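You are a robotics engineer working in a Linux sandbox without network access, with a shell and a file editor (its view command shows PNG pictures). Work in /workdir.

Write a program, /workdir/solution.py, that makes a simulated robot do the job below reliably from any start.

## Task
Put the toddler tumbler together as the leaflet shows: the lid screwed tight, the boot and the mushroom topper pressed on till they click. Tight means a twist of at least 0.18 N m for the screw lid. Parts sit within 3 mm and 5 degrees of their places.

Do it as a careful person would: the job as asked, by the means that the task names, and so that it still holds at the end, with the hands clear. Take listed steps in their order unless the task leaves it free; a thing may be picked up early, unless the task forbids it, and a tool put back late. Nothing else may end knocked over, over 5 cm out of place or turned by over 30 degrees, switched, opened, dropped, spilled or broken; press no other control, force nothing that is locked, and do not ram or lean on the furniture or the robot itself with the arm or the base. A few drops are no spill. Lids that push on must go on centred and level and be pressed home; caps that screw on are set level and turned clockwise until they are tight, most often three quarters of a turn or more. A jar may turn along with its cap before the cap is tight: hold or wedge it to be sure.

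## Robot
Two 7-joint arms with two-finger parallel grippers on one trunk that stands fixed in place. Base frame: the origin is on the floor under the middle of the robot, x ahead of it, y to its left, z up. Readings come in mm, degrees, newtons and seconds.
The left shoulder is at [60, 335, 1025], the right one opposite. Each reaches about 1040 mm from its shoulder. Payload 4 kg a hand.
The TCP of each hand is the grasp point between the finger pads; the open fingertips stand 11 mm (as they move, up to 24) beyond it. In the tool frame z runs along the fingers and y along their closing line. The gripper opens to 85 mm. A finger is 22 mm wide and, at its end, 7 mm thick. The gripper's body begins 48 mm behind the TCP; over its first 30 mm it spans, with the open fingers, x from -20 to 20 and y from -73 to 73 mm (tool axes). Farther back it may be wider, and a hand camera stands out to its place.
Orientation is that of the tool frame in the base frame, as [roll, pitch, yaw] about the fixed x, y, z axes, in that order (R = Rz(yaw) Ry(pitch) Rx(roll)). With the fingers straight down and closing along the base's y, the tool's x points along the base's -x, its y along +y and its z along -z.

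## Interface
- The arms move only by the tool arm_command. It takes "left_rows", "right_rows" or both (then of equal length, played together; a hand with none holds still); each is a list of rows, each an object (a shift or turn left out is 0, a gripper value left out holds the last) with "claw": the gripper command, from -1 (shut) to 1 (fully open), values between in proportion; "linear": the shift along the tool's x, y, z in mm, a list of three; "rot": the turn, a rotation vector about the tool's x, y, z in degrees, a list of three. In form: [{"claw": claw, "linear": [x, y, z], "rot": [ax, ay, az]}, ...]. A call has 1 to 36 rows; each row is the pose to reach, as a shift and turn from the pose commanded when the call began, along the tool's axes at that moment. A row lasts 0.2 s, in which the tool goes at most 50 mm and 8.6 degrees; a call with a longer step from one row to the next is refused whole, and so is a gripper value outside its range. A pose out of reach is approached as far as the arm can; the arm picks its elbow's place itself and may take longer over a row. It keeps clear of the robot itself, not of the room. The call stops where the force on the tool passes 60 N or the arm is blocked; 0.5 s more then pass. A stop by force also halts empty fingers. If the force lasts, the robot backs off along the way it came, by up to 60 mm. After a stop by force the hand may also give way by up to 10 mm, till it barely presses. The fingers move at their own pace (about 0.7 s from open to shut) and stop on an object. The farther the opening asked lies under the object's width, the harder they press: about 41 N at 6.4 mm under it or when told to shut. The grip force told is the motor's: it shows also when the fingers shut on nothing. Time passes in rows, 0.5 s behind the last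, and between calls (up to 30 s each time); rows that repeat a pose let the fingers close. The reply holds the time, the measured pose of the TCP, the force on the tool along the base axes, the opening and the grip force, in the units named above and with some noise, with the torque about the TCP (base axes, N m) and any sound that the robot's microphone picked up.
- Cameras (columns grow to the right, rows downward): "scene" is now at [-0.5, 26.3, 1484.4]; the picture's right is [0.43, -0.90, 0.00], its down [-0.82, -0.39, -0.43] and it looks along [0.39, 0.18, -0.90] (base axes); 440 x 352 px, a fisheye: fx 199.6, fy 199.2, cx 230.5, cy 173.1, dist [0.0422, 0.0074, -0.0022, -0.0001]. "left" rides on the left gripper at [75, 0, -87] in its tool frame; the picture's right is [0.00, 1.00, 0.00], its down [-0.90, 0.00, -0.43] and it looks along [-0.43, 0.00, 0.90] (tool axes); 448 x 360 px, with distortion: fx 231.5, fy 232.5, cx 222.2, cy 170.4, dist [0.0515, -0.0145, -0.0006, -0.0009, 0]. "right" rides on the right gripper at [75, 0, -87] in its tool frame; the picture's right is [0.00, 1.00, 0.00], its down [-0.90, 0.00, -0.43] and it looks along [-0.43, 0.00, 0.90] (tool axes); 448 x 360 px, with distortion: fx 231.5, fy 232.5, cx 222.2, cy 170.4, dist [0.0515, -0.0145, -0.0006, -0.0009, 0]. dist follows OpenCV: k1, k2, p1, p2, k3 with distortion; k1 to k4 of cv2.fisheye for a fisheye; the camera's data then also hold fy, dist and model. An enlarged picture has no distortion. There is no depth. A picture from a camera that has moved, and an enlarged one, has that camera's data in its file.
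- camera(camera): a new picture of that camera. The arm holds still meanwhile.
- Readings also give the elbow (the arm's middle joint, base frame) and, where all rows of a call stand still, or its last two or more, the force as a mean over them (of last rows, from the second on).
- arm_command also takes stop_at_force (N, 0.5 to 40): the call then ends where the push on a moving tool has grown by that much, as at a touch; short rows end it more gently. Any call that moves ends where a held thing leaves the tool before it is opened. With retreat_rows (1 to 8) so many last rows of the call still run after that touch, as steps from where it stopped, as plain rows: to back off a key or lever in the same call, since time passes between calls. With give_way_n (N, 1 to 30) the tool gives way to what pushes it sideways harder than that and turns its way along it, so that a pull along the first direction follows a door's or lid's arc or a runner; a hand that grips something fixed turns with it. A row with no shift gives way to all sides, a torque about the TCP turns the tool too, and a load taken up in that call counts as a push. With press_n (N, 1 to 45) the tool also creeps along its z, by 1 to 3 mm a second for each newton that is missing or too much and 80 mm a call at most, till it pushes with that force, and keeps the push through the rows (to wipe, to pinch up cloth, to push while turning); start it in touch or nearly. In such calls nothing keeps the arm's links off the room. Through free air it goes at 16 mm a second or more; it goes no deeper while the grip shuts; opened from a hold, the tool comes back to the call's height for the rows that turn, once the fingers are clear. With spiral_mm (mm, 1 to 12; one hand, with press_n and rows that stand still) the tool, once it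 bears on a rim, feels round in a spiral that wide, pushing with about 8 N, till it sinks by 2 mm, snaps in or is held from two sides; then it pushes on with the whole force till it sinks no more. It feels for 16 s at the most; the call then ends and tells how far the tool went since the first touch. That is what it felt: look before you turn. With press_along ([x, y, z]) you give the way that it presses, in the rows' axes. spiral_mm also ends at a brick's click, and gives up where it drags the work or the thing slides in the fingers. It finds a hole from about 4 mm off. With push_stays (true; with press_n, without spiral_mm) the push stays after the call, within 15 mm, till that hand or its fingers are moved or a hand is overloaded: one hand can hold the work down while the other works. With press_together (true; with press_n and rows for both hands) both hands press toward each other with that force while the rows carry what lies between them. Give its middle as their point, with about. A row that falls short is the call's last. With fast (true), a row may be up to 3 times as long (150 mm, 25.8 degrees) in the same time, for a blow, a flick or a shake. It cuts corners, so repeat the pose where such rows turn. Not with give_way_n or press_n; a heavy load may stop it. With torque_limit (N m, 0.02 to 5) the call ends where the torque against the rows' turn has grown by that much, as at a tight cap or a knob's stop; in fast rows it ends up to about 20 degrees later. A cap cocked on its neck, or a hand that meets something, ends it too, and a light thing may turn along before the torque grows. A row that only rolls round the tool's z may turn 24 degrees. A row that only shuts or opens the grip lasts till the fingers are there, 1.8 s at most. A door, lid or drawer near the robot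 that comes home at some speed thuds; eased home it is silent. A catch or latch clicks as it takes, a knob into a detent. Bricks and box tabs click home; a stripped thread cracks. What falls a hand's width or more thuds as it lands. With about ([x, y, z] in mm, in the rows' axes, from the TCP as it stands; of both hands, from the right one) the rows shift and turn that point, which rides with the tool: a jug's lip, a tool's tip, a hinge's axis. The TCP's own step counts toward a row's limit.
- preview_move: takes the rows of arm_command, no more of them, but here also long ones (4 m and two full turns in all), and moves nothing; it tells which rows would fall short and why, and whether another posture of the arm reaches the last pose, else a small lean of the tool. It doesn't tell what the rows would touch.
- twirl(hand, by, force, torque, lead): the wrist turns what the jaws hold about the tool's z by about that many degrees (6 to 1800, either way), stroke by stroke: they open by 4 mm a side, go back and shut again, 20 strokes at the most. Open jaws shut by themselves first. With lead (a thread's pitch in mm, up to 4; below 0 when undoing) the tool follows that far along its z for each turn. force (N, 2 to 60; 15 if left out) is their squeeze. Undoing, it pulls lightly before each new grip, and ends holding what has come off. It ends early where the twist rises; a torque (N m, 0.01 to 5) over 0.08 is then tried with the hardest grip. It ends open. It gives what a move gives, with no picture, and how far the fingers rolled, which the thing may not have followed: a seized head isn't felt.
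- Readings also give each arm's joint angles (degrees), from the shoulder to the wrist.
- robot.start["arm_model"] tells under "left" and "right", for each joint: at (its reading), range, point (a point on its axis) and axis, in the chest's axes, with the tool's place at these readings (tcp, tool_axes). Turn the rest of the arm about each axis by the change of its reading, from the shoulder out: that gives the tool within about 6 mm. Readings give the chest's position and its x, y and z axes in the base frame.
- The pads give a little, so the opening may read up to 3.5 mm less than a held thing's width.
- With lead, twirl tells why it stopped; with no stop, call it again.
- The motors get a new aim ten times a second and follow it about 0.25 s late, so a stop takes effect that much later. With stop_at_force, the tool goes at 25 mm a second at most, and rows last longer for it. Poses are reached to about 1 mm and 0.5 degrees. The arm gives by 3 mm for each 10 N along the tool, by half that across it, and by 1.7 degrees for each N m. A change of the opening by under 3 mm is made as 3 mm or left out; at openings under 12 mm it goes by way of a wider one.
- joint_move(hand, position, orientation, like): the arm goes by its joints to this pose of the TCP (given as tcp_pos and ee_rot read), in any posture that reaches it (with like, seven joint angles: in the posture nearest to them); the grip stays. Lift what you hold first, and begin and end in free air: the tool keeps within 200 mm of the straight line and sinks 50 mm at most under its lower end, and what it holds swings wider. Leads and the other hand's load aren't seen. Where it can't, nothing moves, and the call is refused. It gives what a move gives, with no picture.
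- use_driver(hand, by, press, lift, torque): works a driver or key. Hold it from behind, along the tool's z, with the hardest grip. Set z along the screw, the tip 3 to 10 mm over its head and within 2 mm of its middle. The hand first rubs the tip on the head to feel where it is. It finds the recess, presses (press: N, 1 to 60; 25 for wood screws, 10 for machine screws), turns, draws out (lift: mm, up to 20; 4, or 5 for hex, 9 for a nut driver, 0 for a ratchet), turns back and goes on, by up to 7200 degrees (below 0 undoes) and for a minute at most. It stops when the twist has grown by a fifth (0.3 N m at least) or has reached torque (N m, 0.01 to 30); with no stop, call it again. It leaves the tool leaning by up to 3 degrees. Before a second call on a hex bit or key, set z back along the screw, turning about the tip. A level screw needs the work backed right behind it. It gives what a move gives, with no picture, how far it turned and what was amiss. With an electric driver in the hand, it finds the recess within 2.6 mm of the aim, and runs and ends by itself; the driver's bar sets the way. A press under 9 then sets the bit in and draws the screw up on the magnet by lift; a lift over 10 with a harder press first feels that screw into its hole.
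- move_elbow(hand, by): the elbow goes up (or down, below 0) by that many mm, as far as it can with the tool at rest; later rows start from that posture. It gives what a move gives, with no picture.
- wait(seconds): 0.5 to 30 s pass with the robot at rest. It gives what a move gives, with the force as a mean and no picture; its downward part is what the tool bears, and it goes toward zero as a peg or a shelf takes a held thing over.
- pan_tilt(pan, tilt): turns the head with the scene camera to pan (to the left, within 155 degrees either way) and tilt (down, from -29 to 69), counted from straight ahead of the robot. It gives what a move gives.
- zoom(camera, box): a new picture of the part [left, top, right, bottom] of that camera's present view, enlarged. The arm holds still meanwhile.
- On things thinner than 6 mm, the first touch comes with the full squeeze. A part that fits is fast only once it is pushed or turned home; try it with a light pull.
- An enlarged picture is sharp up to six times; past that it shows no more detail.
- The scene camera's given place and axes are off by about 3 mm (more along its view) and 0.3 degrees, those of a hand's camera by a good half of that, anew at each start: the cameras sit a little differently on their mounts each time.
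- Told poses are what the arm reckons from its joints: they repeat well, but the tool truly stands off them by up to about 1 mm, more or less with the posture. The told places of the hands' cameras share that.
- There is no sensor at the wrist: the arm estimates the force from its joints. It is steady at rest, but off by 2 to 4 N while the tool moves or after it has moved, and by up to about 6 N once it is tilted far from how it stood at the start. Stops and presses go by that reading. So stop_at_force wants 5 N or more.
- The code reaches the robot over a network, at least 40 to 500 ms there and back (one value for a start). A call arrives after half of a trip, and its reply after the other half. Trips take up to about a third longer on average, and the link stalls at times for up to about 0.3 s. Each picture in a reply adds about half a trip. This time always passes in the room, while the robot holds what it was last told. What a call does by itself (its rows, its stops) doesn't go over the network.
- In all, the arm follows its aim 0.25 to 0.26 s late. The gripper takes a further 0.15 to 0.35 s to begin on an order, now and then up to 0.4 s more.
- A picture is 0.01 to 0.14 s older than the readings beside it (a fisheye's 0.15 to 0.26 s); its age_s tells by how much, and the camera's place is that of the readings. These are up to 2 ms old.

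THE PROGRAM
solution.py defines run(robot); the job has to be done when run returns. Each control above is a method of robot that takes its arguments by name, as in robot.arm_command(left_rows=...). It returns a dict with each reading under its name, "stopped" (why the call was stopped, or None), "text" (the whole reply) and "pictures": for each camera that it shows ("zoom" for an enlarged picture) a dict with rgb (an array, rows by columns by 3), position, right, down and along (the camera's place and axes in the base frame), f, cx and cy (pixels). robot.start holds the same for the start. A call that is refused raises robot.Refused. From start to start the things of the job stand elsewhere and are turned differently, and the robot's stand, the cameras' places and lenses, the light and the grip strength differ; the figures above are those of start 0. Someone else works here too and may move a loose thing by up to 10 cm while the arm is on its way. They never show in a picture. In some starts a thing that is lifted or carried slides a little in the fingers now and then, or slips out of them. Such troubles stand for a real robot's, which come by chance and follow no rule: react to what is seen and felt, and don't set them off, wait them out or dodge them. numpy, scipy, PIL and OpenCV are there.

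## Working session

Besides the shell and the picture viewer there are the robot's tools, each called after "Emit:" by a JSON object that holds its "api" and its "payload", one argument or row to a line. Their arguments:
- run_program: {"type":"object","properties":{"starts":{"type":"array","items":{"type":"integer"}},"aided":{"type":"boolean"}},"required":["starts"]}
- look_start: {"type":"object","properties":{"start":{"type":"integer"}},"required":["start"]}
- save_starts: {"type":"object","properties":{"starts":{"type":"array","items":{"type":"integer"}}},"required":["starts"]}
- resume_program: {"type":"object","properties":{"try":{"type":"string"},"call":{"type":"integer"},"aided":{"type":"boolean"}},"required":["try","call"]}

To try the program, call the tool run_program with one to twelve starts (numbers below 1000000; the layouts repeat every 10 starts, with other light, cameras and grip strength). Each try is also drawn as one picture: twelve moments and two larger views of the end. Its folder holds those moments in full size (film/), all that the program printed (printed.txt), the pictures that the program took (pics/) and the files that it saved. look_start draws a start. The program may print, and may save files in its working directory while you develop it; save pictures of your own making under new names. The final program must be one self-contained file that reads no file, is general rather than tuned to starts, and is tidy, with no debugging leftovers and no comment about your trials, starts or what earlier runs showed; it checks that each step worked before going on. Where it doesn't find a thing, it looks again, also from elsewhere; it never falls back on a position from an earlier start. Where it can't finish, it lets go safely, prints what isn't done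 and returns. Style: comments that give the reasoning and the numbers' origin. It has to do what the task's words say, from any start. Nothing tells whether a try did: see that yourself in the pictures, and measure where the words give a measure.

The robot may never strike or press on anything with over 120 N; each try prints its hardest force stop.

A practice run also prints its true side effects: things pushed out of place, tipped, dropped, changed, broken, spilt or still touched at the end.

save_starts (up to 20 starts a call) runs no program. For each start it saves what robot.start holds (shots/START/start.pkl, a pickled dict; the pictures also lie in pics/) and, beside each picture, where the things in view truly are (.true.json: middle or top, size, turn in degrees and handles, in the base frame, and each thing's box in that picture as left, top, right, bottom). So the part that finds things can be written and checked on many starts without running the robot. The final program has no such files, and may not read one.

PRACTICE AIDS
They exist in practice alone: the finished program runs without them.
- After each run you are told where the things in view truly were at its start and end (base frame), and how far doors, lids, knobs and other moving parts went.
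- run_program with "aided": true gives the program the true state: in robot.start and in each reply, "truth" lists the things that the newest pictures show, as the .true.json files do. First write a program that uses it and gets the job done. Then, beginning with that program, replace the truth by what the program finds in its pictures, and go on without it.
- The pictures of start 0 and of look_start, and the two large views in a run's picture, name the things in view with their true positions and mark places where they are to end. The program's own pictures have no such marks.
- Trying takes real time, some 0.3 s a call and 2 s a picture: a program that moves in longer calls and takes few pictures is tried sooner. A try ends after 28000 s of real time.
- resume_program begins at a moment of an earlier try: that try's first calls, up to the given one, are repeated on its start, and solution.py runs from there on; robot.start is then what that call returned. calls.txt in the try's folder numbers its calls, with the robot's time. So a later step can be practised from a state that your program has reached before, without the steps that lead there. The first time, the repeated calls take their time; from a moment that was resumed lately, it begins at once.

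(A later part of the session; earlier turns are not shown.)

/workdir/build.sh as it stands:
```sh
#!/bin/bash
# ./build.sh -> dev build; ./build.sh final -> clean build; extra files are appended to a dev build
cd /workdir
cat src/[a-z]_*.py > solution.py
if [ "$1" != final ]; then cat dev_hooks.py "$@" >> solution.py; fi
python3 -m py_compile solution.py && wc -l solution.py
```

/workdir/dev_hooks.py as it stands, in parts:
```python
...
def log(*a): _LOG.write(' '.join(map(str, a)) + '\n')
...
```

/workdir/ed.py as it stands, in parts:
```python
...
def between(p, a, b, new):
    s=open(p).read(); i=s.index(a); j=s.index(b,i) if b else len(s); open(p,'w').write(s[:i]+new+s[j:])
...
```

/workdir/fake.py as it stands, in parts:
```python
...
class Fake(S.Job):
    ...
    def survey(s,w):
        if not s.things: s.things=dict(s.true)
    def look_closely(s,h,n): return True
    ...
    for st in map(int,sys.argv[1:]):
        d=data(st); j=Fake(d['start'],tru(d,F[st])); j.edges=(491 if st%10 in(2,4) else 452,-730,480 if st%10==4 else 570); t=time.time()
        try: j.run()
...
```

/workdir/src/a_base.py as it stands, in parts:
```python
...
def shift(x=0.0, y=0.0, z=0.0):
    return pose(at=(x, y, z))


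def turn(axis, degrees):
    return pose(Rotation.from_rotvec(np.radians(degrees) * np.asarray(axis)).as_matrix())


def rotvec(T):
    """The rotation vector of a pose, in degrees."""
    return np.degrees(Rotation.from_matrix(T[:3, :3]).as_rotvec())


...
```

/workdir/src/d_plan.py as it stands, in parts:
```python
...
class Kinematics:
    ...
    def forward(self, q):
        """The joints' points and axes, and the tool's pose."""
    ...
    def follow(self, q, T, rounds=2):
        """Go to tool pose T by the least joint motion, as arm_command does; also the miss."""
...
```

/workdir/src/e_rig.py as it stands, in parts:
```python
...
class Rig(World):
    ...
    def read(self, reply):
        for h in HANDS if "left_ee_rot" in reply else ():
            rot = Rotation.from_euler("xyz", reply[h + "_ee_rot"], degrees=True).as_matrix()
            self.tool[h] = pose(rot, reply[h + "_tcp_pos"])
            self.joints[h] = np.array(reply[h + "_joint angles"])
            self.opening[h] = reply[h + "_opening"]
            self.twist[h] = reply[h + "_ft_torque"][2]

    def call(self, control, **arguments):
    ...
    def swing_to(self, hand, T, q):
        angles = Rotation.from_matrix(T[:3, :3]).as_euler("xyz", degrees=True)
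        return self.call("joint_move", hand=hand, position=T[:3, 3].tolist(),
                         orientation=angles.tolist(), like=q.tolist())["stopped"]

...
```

```bash
cd /workdir && sed -i 's/        if not s.things: s.things=dict(s.true)/        s.room.pop("unseen",None)\n        if not s.things: s.things=dict(s.true)/' fake.py && sed -i 's/j.edges=(491 if st%10 in(2,4) else 452,-730,480 if st%10==4 else 570)/j.edges=(491,-630,480 if st%10==4 else 570)/' fake.py && cat > fk.sh <<'E'
#!/bin/bash
cd /workdir; python3 fake.py 0 1 2 3 4 > /tmp/f1.txt 2>&1 & python3 fake.py 5 6 7 8 9 > /tmp/f2.txt 2>&1; wait; cat /tmp/f1.txt /tmp/f2.txt | grep -v "^done" | uniq | cut -c1-260
E
chmod +x fk.sh; ./fk.sh
```

```text
0 boot l -20 r24 o18 1s | tumb l 65 r15 o18 1s | ring l -40 x43 r17 o18 1s | lid l -20 r37 o18 1s | stra r -15 r60 o18 2s | topp l -20 r41 o18 1s legs 68 cup [580.  30.] 14
1 tumb l 65 r53 o18 1s | ring l -40 x43 r17 o18 1s | lid r -20 r37 o18 2s | stra r -30 r60 o18 1s | topp l -20 r17 o18 1s legs 56 cup [569. 174.] 12
2 tumb l 65 r60 o18 1s | ring l 90 x64 r60 o18 1s | lid r -20 r18 o18 1s | stra r -30 r60 o18 2s | topp r -20 r17 o18 1s legs 59 cup [565.  39.] 12
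3 tumb l 65 r8 o18 1s | ring l -40 x-44 r60 o18 2s | lid l -20 r40 o18 1s | stra r -30 r60 o18 3s | topp r -20 r19 o18 1s legs 59 cup [572.  46.] 14
4 boot r -20 r28 o18 1s | tumb r -65 r60 o18 1s | ring l -55 x43 r4 o18 1s | lid r -20 r39 o18 1s | stra r -15 r60 o18 2s | topp r -20 r27 o18 1s legs 60 cup [595.   0.] 14
5 tumb l -65 r16 o18 0s | ring l -25 x-44 r60 o18 2s | lid l -20 r51 o18 1s | stra r -15 r60 o18 2s | topp l -20 r49 o18 1s legs 54 cup [593. -51.] 11
6 tumb r 80 r34 o18 1s | ring l -40 x-44 r44 o18 2s | lid l -20 r48 o18 1s | stra l -30 r60 o18 2s | topp l -20 r60 o18 1s legs 62 cup [600.  43.] 15
7 tumb r 65 r19 o18 1s | ring l -40 x-44 r60 o18 2s | lid l -20 r55 o18 1s | stra r -30 r60 o18 2s | topp l -20 r60 o18 1s legs 53 cup [606.  10.] 12
8 tumb l 95 r36 o18 0s | ring l -25 x43 r60 o18 2s | lid l -20 r38 o18 1s | stra r -30 r60 o18 2s | topp l -20 r59 o18 1s legs 66 cup [623.  10.] 13
9 tumb r 95 r23 o18 0s | ring l -40 x-44 r60 o18 3s | lid r -20 r60 o18 1s | stra r -30 r60 o18 2s | topp l -20 r60 o18 1s legs 61 cup [624.   2.] 15
```

Emit:
{"api": "run_program", "payload": {
  "starts": [5],
  "aided": true
}}

```text
start 5: the program ran to its end; ended at 510 s after 282 calls; force stops 0; side effects: none; picture: runs/019_start5/film.png
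truly, at the start (base frame, mm): silicone boot middle [593.0, -51.0, 754.0], turned -89.0 degrees; handle ring middle [555.0, 283.0, 757.0], turned -146.0 degrees; drinking straw middle [700.0, -189.0, 840.0], turned -83.0 degrees; toddler tumbler middle [709.0, 286.0, 769.0], turned 76.0 degrees; screw lid middle [646.0, 60.0, 757.0], turned 110.0 degrees; mushroom topper middle [750.0, 53.0, 753.0], turned 45.0 degrees; straw holder middle [700.0, -189.0, 763.0], turned -83.0 degrees
truly, at the end (base frame, mm): silicone boot middle [594.0, -51.0, 754.0], turned -89.0 degrees; handle ring middle [594.0, -51.0, 826.0], turned 42.0 degrees; drinking straw middle [593.0, -50.0, 842.0], turned -58.0 degrees; toddler tumbler middle [594.0, -51.0, 812.0], turned 110.0 degrees; screw lid middle [594.0, -51.0, 881.0], turned 96.0 degrees; mushroom topper middle [594.0, -50.0, 938.0], turned 13.0 degrees
Setback: joint_move was refused: it found no way there; nothing moved
Setback: the fingers didn't close on the topper
done: ['boot', 'tumbler', 'ring', 'lid', 'straw', 'topper']
```

```bash
cd /workdir && L=runs/019_start5/log.txt; grep -o "dev[0-9]*" $L | sort | uniq -c | tr '\n' ' '; echo; grep -n -B2 -A1 "REFUSED\|!!" $L | cut -c1-200; awk '/>screw/{p=1} /step straw/{p=0} p' $L | grep -v joint | cut -c1-175 | awk 'NR<16 || NR>44'; tail -1 $L
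```

```text
     17 dev0      22 dev1       1 dev17      11 dev2       6 dev3       9 dev4       1 dev5       4 dev6       1 dev7 
154-      #115 198.8 joint r dev2  p[329.8, -480.4, 1079.9] F[1.6, 1.2, 1.2] T-0.01/0.11 op37.1/0.0 
155-      #116 202.8 joint l dev2  p[392.3, 147.2, 1053.0] F[-4.8, 3.6, -1.4] T0.53/0.13 op75.6/0.1 
156:      REFUSED joint_move {'hand': 'left', 'position': [464.0, 7.0, 1129.0], 'orientation': [-82.0, -21.0, -172.0], 'like': [-17.0, 36.0, -29.0, 124.0, -103.0, 76.0, -129.0]}
157-<step cpu 4.5
--
281-  >take topper t=393.2 #217
282-      #218 394.3 arm_c l claw47  p[727.4, 73.4, 839.3] F[-0.9, 2.3, -1.2] T-0.07/0.1 op46.9/0.0 
283:      !! moved topper [750.0, 53.0, 753.0] -> [743.0, 116.0, 753.0] 0
284-      #219 395.9 arm_c l x3 {'stop_at_force': 9} p[734.2, 66.2, 815.8] F[-3.1, 1.7, 1.0] T0.02/0.1 op46.9/0.1 
 >screw t=192.0 #113
<step cpu 4.5
>step lid t=206.3 #117
 >screw t=206.3 #117
  >recentre left tumbler t=216.3 #120
    v14 tumbler mid [595.94 -51.58 812.26] tilt 0.3 moved [ 1.73  0.1  -0.  ] rot [ 0. -0. -0.] seen [[161.7, 0.92]] TRUE [593.0, -51.0, 812.0] tilt 0 yaw 110.0
      #122 217.7 arm_c l claw70  p[539.4, 9.6, 820.6] F[-1.3, 1.8, -5.5] T0.03/0.03 op70.3/0.1 
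      #123 222.3 arm_c l x20 {'stop_at_force': 9} p[591.7, -45.4, 820.0] F[-2.6, 4.9, -6.0] T-0.27/0.04 op70.3/0.1 
      #124 224.2 arm_c l claw0  p[591.7, -45.6, 820.4] F[-1.7, 5.0, -3.0] T-0.47/0.04 op58.1/48.5 
  >recentre right lid t=227.6 #125
    v15 lid mid [594.38 -49.31 887.75] tilt 0.1 moved [-0.9   1.12 -0.06] rot [-0.  0.  0.] seen [[416.89, 0.91]] TRUE [595.0, -50.0, 887.0] tilt 1 yaw 100.0
      #127 229.2 arm_c r claw68  p[595.5, -52.6, 937.5] F[0.3, -1.2, 1.7] T-0.01/-0.38 op67.9/0.2 
      #128 230.8 arm_c r x5  p[594.4, -48.9, 895.5] F[0.1, -1.2, 1.9] T0.16/-0.39 op67.9/0.0 
      #129 232.0 arm_c r claw54  p[594.1, -50.0, 896.3] F[-0.7, -1.8, 1.0] T0.2/-0.37 op56.7/17.9 
      #130 234.5 arm_c r x9 {'torque_limit': 0.6} p[595.0, -49.2, 895.1] F[-0.4, -0.7, 1.4] T0.02/-0.14 op56.7/17.9 
      #160 282.2 arm_c r claw68  p[593.5, -49.2, 890.3] F[-0.5, 1.5, 0.4] T0.15/0.12 op68.2/0.0 
      #161 284.3 arm_c r x5  p[594.9, -49.4, 890.6] F[-0.4, 1.1, 0.3] T-0.1/0.11 op68.2/0.0 
      #162 285.1 arm_c r x1 {'stop_at_force': 10} p[594.7, -49.3, 890.4] F[-0.1, 1.2, 0.8] T-0.04/0.1 op68.2/0.0 
      #163 286.5 arm_c r claw54  p[594.5, -49.9, 890.7] F[-1.5, -1.0, 3.7] T-0.13/0.08 op56.7/18.3 
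      #164 288.9 arm_c r x9 {'torque_limit': 0.6} p[594.4, -49.5, 890.1] F[-0.7, -2.9, 1.9] T0.06/0.11 op56.7/18.0 
      #165 290.5 arm_c r claw68  p[594.2, -49.5, 890.0] F[-0.6, -0.1, -0.9] T0.06/0.14 op68.2/0.0 
      #166 292.7 arm_c r x5  p[594.0, -48.7, 888.8] F[-1.2, 0.4, 0.4] T0.09/0.13 op68.2/0.1 
      #167 293.5 arm_c r x1 {'stop_at_force': 10} p[595.1, -49.8, 890.0] F[-1.8, -0.3, -0.2] T-0.05/0.15 op68.2/0.0 
      #168 294.3 arm_c r x1 {'stop_at_force': 10} p[594.1, -49.3, 890.3] F[0.4, -0.2, -1.4] T-0.07/0.17 op68.2/0.1 
      #169 295.9 arm_c r claw54  p[594.0, -49.9, 890.9] F[-1.0, -0.9, 1.4] T0.12/0.05 op56.7/18.0 
      #170 300.1 arm_c r x10 {'torque_limit': 0.6} p[594.3, -48.6, 889.8] F[0.6, 2.3, 0.5] T0.49/-0.7 op56.7/18.2 
      #171 301.2 arm_c r claw68  p[594.2, -49.5, 889.4] F[-2.3, 0.6, 0.4] T0.1/-0.44 op68.2/0.1 
      #172 303.4 arm_c r x5  p[594.5, -49.2, 889.0] F[-1.1, 1.2, -0.1] T0.1/-0.45 op68.2/0.1 
      #173 304.6 arm_c r claw54  p[594.4, -50.1, 889.1] F[-1.4, -2.5, 1.8] T0.16/-0.47 op56.7/17.5 
      #174 309.0 arm_c r x9 {'torque_limit': 0.6} p[594.5, -49.5, 888.5] F[-0.7, -0.6, 0.4] T0.63/-0.75 op56.7/17.5 
      #175 310.2 arm_c r claw68  p[594.3, -49.5, 888.5] F[0.1, 0.8, -0.3] T0.21/-0.06 op67.9/0.0 
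      #176 313.2 arm_c r x12  p[595.7, -52.2, 936.9] F[-0.6, 0.7, -0.8] T0.0/-0.06 op67.9/0.1 
      #177 314.2 arm_c l claw70  p[592.0, -45.5, 818.9] F[-3.0, 3.4, -4.4] T-0.02/-0.04 op70.7/0.1 
      #178 315.6 arm_c l x4  p[539.1, 9.9, 821.8] F[-0.5, 1.6, -4.7] T-0.11/-0.04 op70.7/0.0 
real 555 cpu 35 sim 509.5 calls 281
```

```bash
cd /workdir && L=runs/019_start5/log.txt; awk '/step straw/{p=1} p' $L | grep -v "joint\|leaflet\|>" | sed 's/stop_at_force/saf/; s/stopped in row.*//' | cut -c1-190
```

```text
    plan right tool z [ 0.19  0.18 -0.97] in part: z [ 0.2   0.17 -0.97] x [-0.74 -0.62 -0.26] at [ -2.87  -2.41 183.98] lift 75.0 open 26.0 q [   7.   38.   -0.   62.  -10.   68. -140.]
      #187 335.0 arm_c r claw26  p[329.8, -480.0, 1080.8] F[0.8, -0.1, -2.0] T0.05/0.24 op25.9/0.1 
    v16 straw mid [ 701.08 -188.13  839.99] tilt 0.2 moved [0. 0. 0.] rot [-0. -0.  0.] seen [[0, 0]] TRUE [700.0, -189.0, 840.0] tilt 0 yaw -83.0
      #190 339.2 arm_c r claw26  p[684.2, -205.4, 1002.2] F[-0.8, -2.2, 1.4] T-0.02/0.23 op25.9/0.0 
      #191 340.8 arm_c r x3 {'saf': 9} p[689.0, -200.3, 978.2] F[0.9, 0.8, 0.1] T0.01/0.23 op25.9/0.1 
      #192 344.0 arm_c r x13 {'saf': 9} p[697.7, -190.8, 929.5] F[-2.2, 0.2, 2.8] T-0.07/0.22 op25.9/0.1 
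      #193 345.2 arm_c r claw0  p[697.8, -190.9, 930.6] F[-2.6, -0.2, 0.7] T-0.1/0.22 op8.0/49.4 
      #194 347.3 arm_c r x7  p[697.7, -191.0, 1005.3] F[-1.4, 1.2, 0.2] T-0.01/0.22 op8.0/48.9 
    v17 straw mid [ 594.95  -51.03 1035.7 ] tilt 0.3 moved [-0.27 -0.25 -0.79] rot [-0.12  0.16  0.13] seen [[157.46, 0.98], [149.98, 1.0]] TRUE [595.0, -53.0, 1035.0] tilt 0 yaw -58.0
    v17 lid mid [594.82 -49.2  881.98] tilt 0.0 moved [-0.04  2.1  -0.12] rot [0. 0. 0.] seen [[485.6, 0.82], [424.45, 0.92]] TRUE [594.0, -51.0, 881.0] tilt 0 yaw 96.0
      #199 356.1 arm_c r x7 {'saf': 10} p[593.3, -53.6, 1094.8] F[-3.0, -0.1, -0.6] T-0.11/-0.15 op8.0/49.1 
    v18 straw mid [ 595.08  -48.75 1005.35] tilt 0.2 moved [-0.58 -0.11 -0.16] rot [-0.04  0.01 -0.  ] seen [[157.75, 0.89], [154.37, 1.0]] TRUE [594.0, -50.0, 1004.0] tilt 0 yaw -58.0
    v18 lid mid [594.95 -49.11 881.78] tilt 0.0 moved [ 0.13  0.08 -0.2 ] rot [0. 0. 0.] seen [[465.96, 0.86], [421.78, 0.96]] TRUE [594.0, -51.0, 881.0] tilt 0 yaw 96.0
      #202 361.7 arm_c r x23 {'saf': 7} p[593.2, -53.0, 1049.5] F[-1.1, 0.5, 0.0] T0.03/-0.16 op8.0/48.7 
      #203 366.9 arm_c r x23 {'saf': 7} p[593.1, -53.6, 1005.0] F[-1.9, 1.2, 3.3] T0.03/-0.14 op8.0/49.0 
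      #204 372.1 arm_c r x23 {'saf': 7} p[593.3, -54.1, 959.9] F[-0.5, -0.4, 2.8] T0.23/-0.17 op8.0/49.2 
      #205 375.9 arm_c r x16 {'saf': 7} p[593.6, -53.7, 932.6] F[-2.0, 1.1, 6.5] T-0.07/-0.14 op8.0/48.8 
      #206 377.5 arm_c r claw26  p[593.5, -53.7, 932.5] F[-1.4, 1.5, 1.8] T-0.07/-0.16 op26.2/0.0 
      #207 379.1 arm_c r x4  p[586.7, -72.2, 1002.0] F[-1.4, 0.2, -1.2] T-0.09/-0.16 op26.2/0.1 
    v19 straw mid [594.15 -49.31 842.26] tilt 0.4 moved [-0.47 -0.57 -0.89] rot [ 0.17 -0.54  0.  ] seen [[97.55, 0.92], [85.25, 0.8]] TRUE [593.0, -50.0, 842.0] tilt 0 yaw -58.0
<step cpu 3.2
    plan left tool z [ 0.26 -0.22 -0.94] in part: z [ 0.26 -0.22 -0.94] x [-0.72  0.6  -0.34] at [-4.14  3.48 28.85] lift 45.0 open 47.0 q [  26.   54.   18.   65.  -31.   48. -139.]
      #215 389.8 arm_c l claw47  p[330.1, 480.2, 1080.2] F[-1.5, 0.5, -0.4] T0.0/0.12 op46.9/0.1 
    v20 topper mid [751.12  52.37 753.5 ] tilt 0.0 moved [0. 0. 0.] rot [0. 0. 0.] seen [[0, 0]] TRUE [750.0, 53.0, 753.0] tilt 0 yaw 45.0
      #218 394.3 arm_c l claw47  p[727.4, 73.4, 839.3] F[-0.9, 2.3, -1.2] T-0.07/0.1 op46.9/0.0 
      #219 395.9 arm_c l x3 {'saf': 9} p[734.2, 66.2, 815.8] F[-3.1, 1.7, 1.0] T0.02/0.1 op46.9/0.1 
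      #220 399.1 arm_c l x13 {'saf': 9} p[747.2, 56.0, 768.9] F[-4.0, 0.7, 1.5] T0.24/0.11 op46.9/0.1 
      #221 400.5 arm_c l claw0  p[747.5, 55.7, 769.3] F[-4.2, 0.3, 0.6] T0.22/0.1 op0.0/36.6 
      #222 401.9 arm_c l claw47  p[747.5, 55.7, 769.4] F[-4.0, 0.4, 1.1] T0.21/0.1 op47.2/0.1 
      #223 403.3 arm_c l x4  p[726.0, 73.7, 838.2] F[-0.6, 2.1, -0.5] T0.0/0.05 op47.2/0.0 
PRINT Setback: the fingers didn't close on the topper
    plan left tool z [ 0.17 -0.3  -0.94] in part: z [ 0.17 -0.3  -0.94] x [-0.47  0.81 -0.34] at [-2.7   4.68 28.85] lift 45.0 open 47.0 q [  17.   55.   18.   63.  -37.   57. -109.]
      #228 410.1 arm_c l claw47  p[330.0, 480.3, 1080.1] F[-0.5, 1.0, -1.2] T-0.04/-0.15 op47.2/0.1 
    v21 topper mid [744.11 116.04 753.5 ] tilt 0.0 moved [0. 0. 0.] rot [0. 0. 0.] seen [[0, 0]] TRUE [743.0, 116.0, 753.0] tilt 0 yaw 40.0
      #231 414.4 arm_c l claw47  p[728.0, 143.8, 839.8] F[-2.2, 1.7, -0.4] T0.18/-0.02 op47.2/0.0 
      #232 416.1 arm_c l x3 {'saf': 9} p[733.0, 134.6, 815.3] F[-2.9, 2.8, 0.8] T0.22/-0.02 op47.2/0.0 
      #233 419.3 arm_c l x13 {'saf': 9} p[741.1, 121.7, 768.6] F[-1.6, 0.1, 0.8] T0.04/0.02 op47.2/0.2 
      #234 421.1 arm_c l claw0  p[741.7, 121.4, 769.3] F[-2.9, 1.1, 0.7] T0.08/0.02 op17.8/48.5 
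      #235 422.4 arm_c l x4  p[742.1, 121.5, 814.4] F[-2.6, 0.2, -2.1] T0.13/0.01 op17.8/48.5 
   <watch cpu 5.5
    v22 topper mid [594.32 -48.81 992.73] tilt 1.4 moved [ 0.43 -0.64 -0.62] rot [ 1.14  0.18 -0.28] seen [[60.18, 0.3], [51.42, 0.64], [64.21, 0.56], [64.33, 0.62]] TRUE [595.0, -48.0, 992.
    v22 straw mid [594.43 -49.55 842.24] tilt 0.3 moved [ 0.28 -0.23 -0.01] rot [-0.07  0.2  -0.  ] seen [[88.03, 0.8], [109.26, 0.84], [108.47, 0.93], [108.61, 0.89]] TRUE [593.0, -50.0, 84
  <measure cpu 6.5
      #248 454.8 arm_c l x7 {'saf': 10} p[595.2, -44.8, 977.0] F[-1.9, 1.1, 2.4] T0.3/-0.16 op26.2/49.2 
    v23 topper mid [595.88 -49.57 961.76] tilt 1.2 moved [ 0.54  0.95 -0.27] rot [-0.95 -0.27  0.03] seen [[79.86, 0.65], [89.97, 0.95], [85.68, 0.84], [52.45, 0.82]] TRUE [595.0, -50.0, 962
    v23 straw mid [593.9  -49.78 842.14] tilt 0.4 moved [-0.53 -0.24 -0.1 ] rot [0.   0.09 0.  ] seen [[91.4, 0.84], [105.07, 0.91], [103.23, 0.95], [99.37, 0.93]] TRUE [593.0, -50.0, 842.0]
      #258 469.5 arm_c l x1 {'saf': 10} p[593.2, -45.8, 976.8] F[-3.1, -0.7, -1.4] T0.31/-0.06 op28.0/49.0 
      #259 470.3 arm_c l x1 {'saf': 10} p[593.5, -45.6, 977.2] F[-4.1, -0.8, -1.2] T0.3/-0.05 op28.0/48.9 
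    v24 topper mid [594.11 -50.75 962.24] tilt 0.3 moved [-0.6   0.2  -0.14] rot [-0.22 -0.13  0.05] seen [[85.82, 0.93], [57.25, 0.78], [57.4, 0.86], [37.74, 0.73]] TRUE [593.0, -51.0, 962.
    v24 straw mid [594.28 -50.01 842.12] tilt 0.3 moved [ 0.39 -0.23 -0.02] rot [-0.03 -0.09  0.  ] seen [[90.9, 0.83], [98.81, 0.93], [99.05, 0.93], [105.98, 0.96]] TRUE [593.0, -50.0, 842.
      #266 480.6 arm_c l x14 {'saf': 7} p[594.1, -45.6, 954.6] F[-2.0, -0.9, 1.4] T0.3/-0.26 op28.0/48.2 
      #267 481.8 arm_c l claw46  p[594.1, -45.5, 954.4] F[-1.7, -0.9, 0.3] T0.28/-0.25 op45.8/0.1 
      #268 483.2 arm_c l x4  p[593.6, -20.0, 1024.8] F[-3.7, 2.6, 1.0] T0.29/-0.25 op45.8/0.1 
    v25 topper mid [594.74 -50.48 939.94] tilt 0.3 moved [0.06 0.27 0.3 ] rot [-0.03  0.22 -0.  ] seen [[107.52, 0.87], [114.42, 0.88]] TRUE [594.0, -50.0, 939.0] tilt 0 yaw 13.0
 <insert cpu 9.3
    v26 topper mid [593.94 -49.95 939.91] tilt 0.3 moved [-0.8   0.52 -0.02] rot [ 0.  0. -0.] seen [[88.42, 0.91]] TRUE [594.0, -50.0, 939.0] tilt 0 yaw 13.0
      #276 498.5 arm_c r claw0  p[595.0, -48.8, 1021.3] F[0.0, 0.4, 1.1] T0.13/0.13 op0.0/36.7 
      #277 500.7 arm_c r x8 {'saf': 10} p[593.6, -50.3, 984.3] F[-0.5, -0.4, 0.0] T0.0/0.13 op0.0/36.6 
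      #278 502.8 arm_c r x6 {'saf': 7} p[594.6, -49.6, 976.2] F[-2.0, -1.3, 2.6] T0.06/0.12 op0.0/36.7 
      #279 505.1 arm_c r x8 {'press_n': 20} p[595.3, -49.4, 975.0] F[-1.9, -1.6, 18.6] T0.14/0.11 op0.0/39.3  heard: snap
      #280 506.2 arm_c r x3  p[594.7, -49.6, 1007.7] F[-0.3, 0.3, -1.8] T0.04/0.13 op0.0/37.0 
<step cpu 12.2
PRINT done: ['boot', 'tumbler', 'ring', 'lid', 'straw', 'topper']
real 555 cpu 35 sim 509.5 calls 281
```

```bash
cd /workdir && ls runs/019_start5/state_* | tr '\n' ' '; python3 - <<'E'
import cv2,numpy as np
a=[cv2.imread(f'runs/019_start5/v0{n}_measure.jpg')[:,:1344] for n in (22,24)]
cv2.imwrite('pics/a.png',np.vstack(a))
E
cat > e10.py <<'E'
RESUME='runs/019_start5/state_113.pkl'
def GO(j):
    j.read(j.robot.start); hand='left'; robot=j.robot
    T0,q0=j.tool[hand],j.joints[hand]
    log(T0,q0)
    like=np.array([-17.0, 36.0, -29.0, 124.0, -103.0, 76.0, -129.0])
    def jm(tag,P,q):
        a = Rotation.from_matrix(P[:3,:3]).as_euler('xyz', degrees=True)
        try:
            j.call('joint_move', hand=hand, position=P[:3,3].tolist(), orientation=a.tolist(), **({} if q is None else {'like':q.tolist()})); log(tag, 'ok', P[:3,3].round(), P[2,2].round(2), j.joints[hand].round())
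            j.swing_to(hand,T0,q0)
        except Setback as e: log(tag, 'NO', P[:3,3].round(), P[2,2].round(2))
    fk=lambda q:j.arms[hand].forward(q)[2][0]
    P=fk(like)
    D=inv(T0)@P
    log(robot.preview_move(left_rows=[{'linear':d[:3,3].tolist(),'rot':rotvec(d).tolist()} for d in between(T0,P)])['text'][:400])
    jm('same',P,like); jm('nolike',P,None)
    for t in (0.4,0.6,0.8,1.2,1.5): q=q0+(like-q0)*t; jm(f't{t}',fk(q),q)
    for dz in (-100,-50,50):
        Q=shift(z=dz)@P; jm(f'dz{dz}',Q,j.arms[hand].follow(like,Q,6)[0][0])
    for dx in (60,150):
        Q=shift(x=dx)@P; jm(f'dx{dx}',Q,j.arms[hand].follow(like,Q,6)[0][0])
    for r in (-40,40):
        Q=P@turn(Z,r); jm(f'roll{r}',Q,j.arms[hand].follow(like,Q,6)[0][0])
E
./build.sh e10.py
```

```text
runs/019_start5/state_11.pkl runs/019_start5/state_113.pkl runs/019_start5/state_117.pkl runs/019_start5/state_183.pkl runs/019_start5/state_194.pkl runs/019_start5/state_211.pkl runs/019_start5/state_224.pkl runs/019_start5/state_23.pkl runs/019_start5/state_235.pkl runs/019_start5/state_270.pkl runs/019_start5/state_38.pkl runs/019_start5/state_54.pkl runs/019_start5/state_66.pkl runs/019_start5/state_8.pkl runs/019_start5/state_83.pkl runs/019_start5/state_94.pkl 1844 solution.py
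```

Emit:
{"api": "resume_program", "payload": {
  "try": "runs/019_start5",
  "call": 116
}}

```text
start 5: the program ran to its end; ended at 218 s after 18 calls; force stops 0; side effects: none; picture: runs/020_start5/film.png
truly, at the start (base frame, mm): silicone boot middle [593.0, -51.0, 754.0], turned -89.0 degrees; handle ring middle [555.0, 283.0, 757.0], turned -146.0 degrees; drinking straw middle [700.0, -189.0, 840.0], turned -83.0 degrees; toddler tumbler middle [709.0, 286.0, 769.0], turned 76.0 degrees; screw lid middle [646.0, 60.0, 757.0], turned 110.0 degrees; mushroom topper middle [750.0, 53.0, 753.0], turned 45.0 degrees; straw holder middle [700.0, -189.0, 763.0], turned -83.0 degrees
truly, at the end (base frame, mm): silicone boot middle [593.0, -51.0, 754.0], turned -89.0 degrees; handle ring middle [593.0, -51.0, 826.0], turned 42.0 degrees; drinking straw middle [700.0, -189.0, 840.0], turned -83.0 degrees; toddler tumbler middle [593.0, -51.0, 812.0], turned 110.0 degrees; screw lid middle [593.0, -51.0, 887.0], turned 99.0 degrees; mushroom topper middle [750.0, 53.0, 753.0], turned 45.0 degrees
```

View /workdir/pics/a.png

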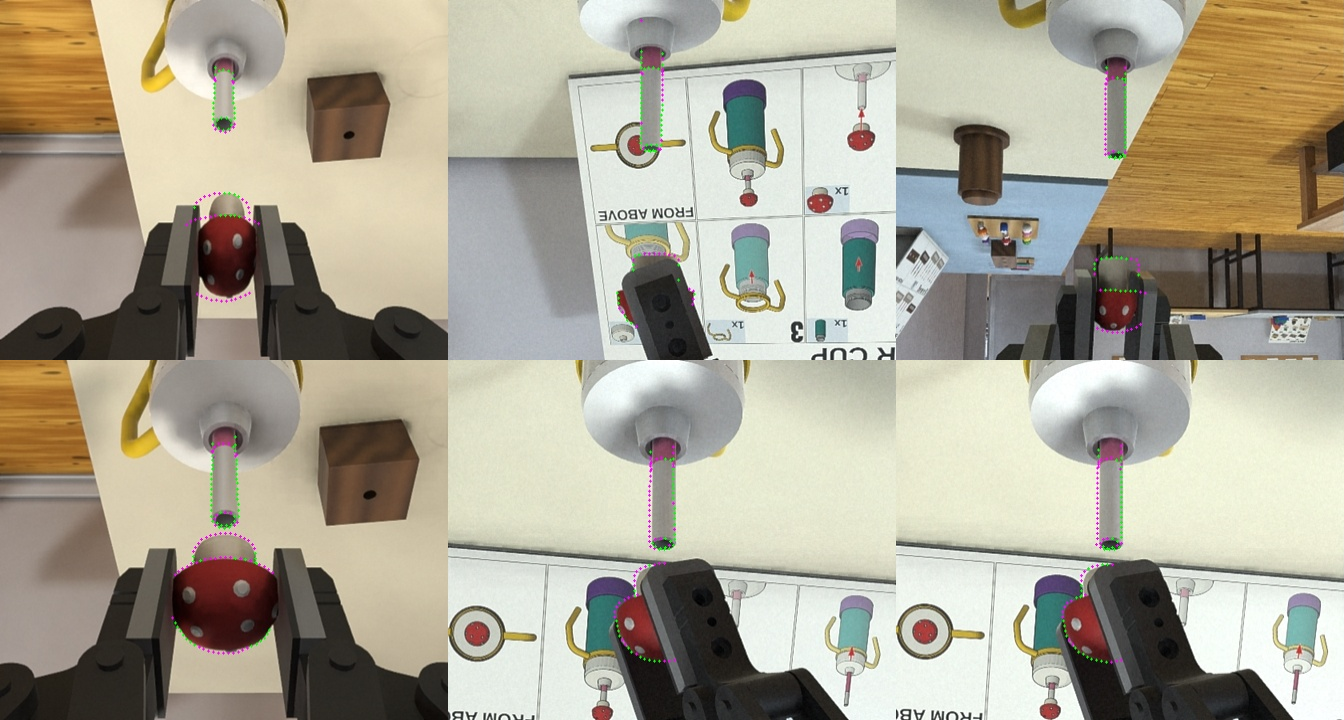

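```bash
cd /workdir && grep -v "#\|REFUSED" runs/020_start5/log.txt | cut -c1-300
```

```text
[[  -0.83    0.56   -0.09  392.3 ]
 [   0.38    0.42   -0.83  147.2 ]
 [  -0.42   -0.72   -0.56 1052.8 ]
 [   0.      0.      0.      1.  ]] [ -19.9   18.   -10.6  112.   -51.4   78.1 -109.6]
every row is in reach
same NO [ 461.    3. 1136.] 0.14
nolike NO [ 461.    3. 1136.] 0.14
t0.4 ok [ 409.   62. 1092.] -0.24 [ -18.   25.  -17.  117.  -72.   78. -117.]
t0.6 ok [ 423.   34. 1112.] -0.09 [ -17.   29.  -20.  119.  -82.   78. -122.]
t0.8 ok [ 441.   14. 1128.] 0.04 [ -17.   32.  -25.  122.  -93.   77. -125.]
t1.2 NO [ 483.   -3. 1136.] 0.2
t1.5 NO [ 513.   -4. 1117.] 0.21
dz-100 NO [ 461.    3. 1036.] 0.14
dz-50 NO [ 461.    3. 1086.] 0.14
dz50 NO [ 461.    3. 1186.] 0.14
dx60 NO [ 521.    3. 1136.] 0.14
dx150 NO [ 611.    3. 1136.] 0.14
roll-40 NO [ 461.    3. 1136.] 0.14
roll40 NO [ 461.    3. 1136.] 0.14
real 8 cpu 0 sim 217.3 calls 119
```

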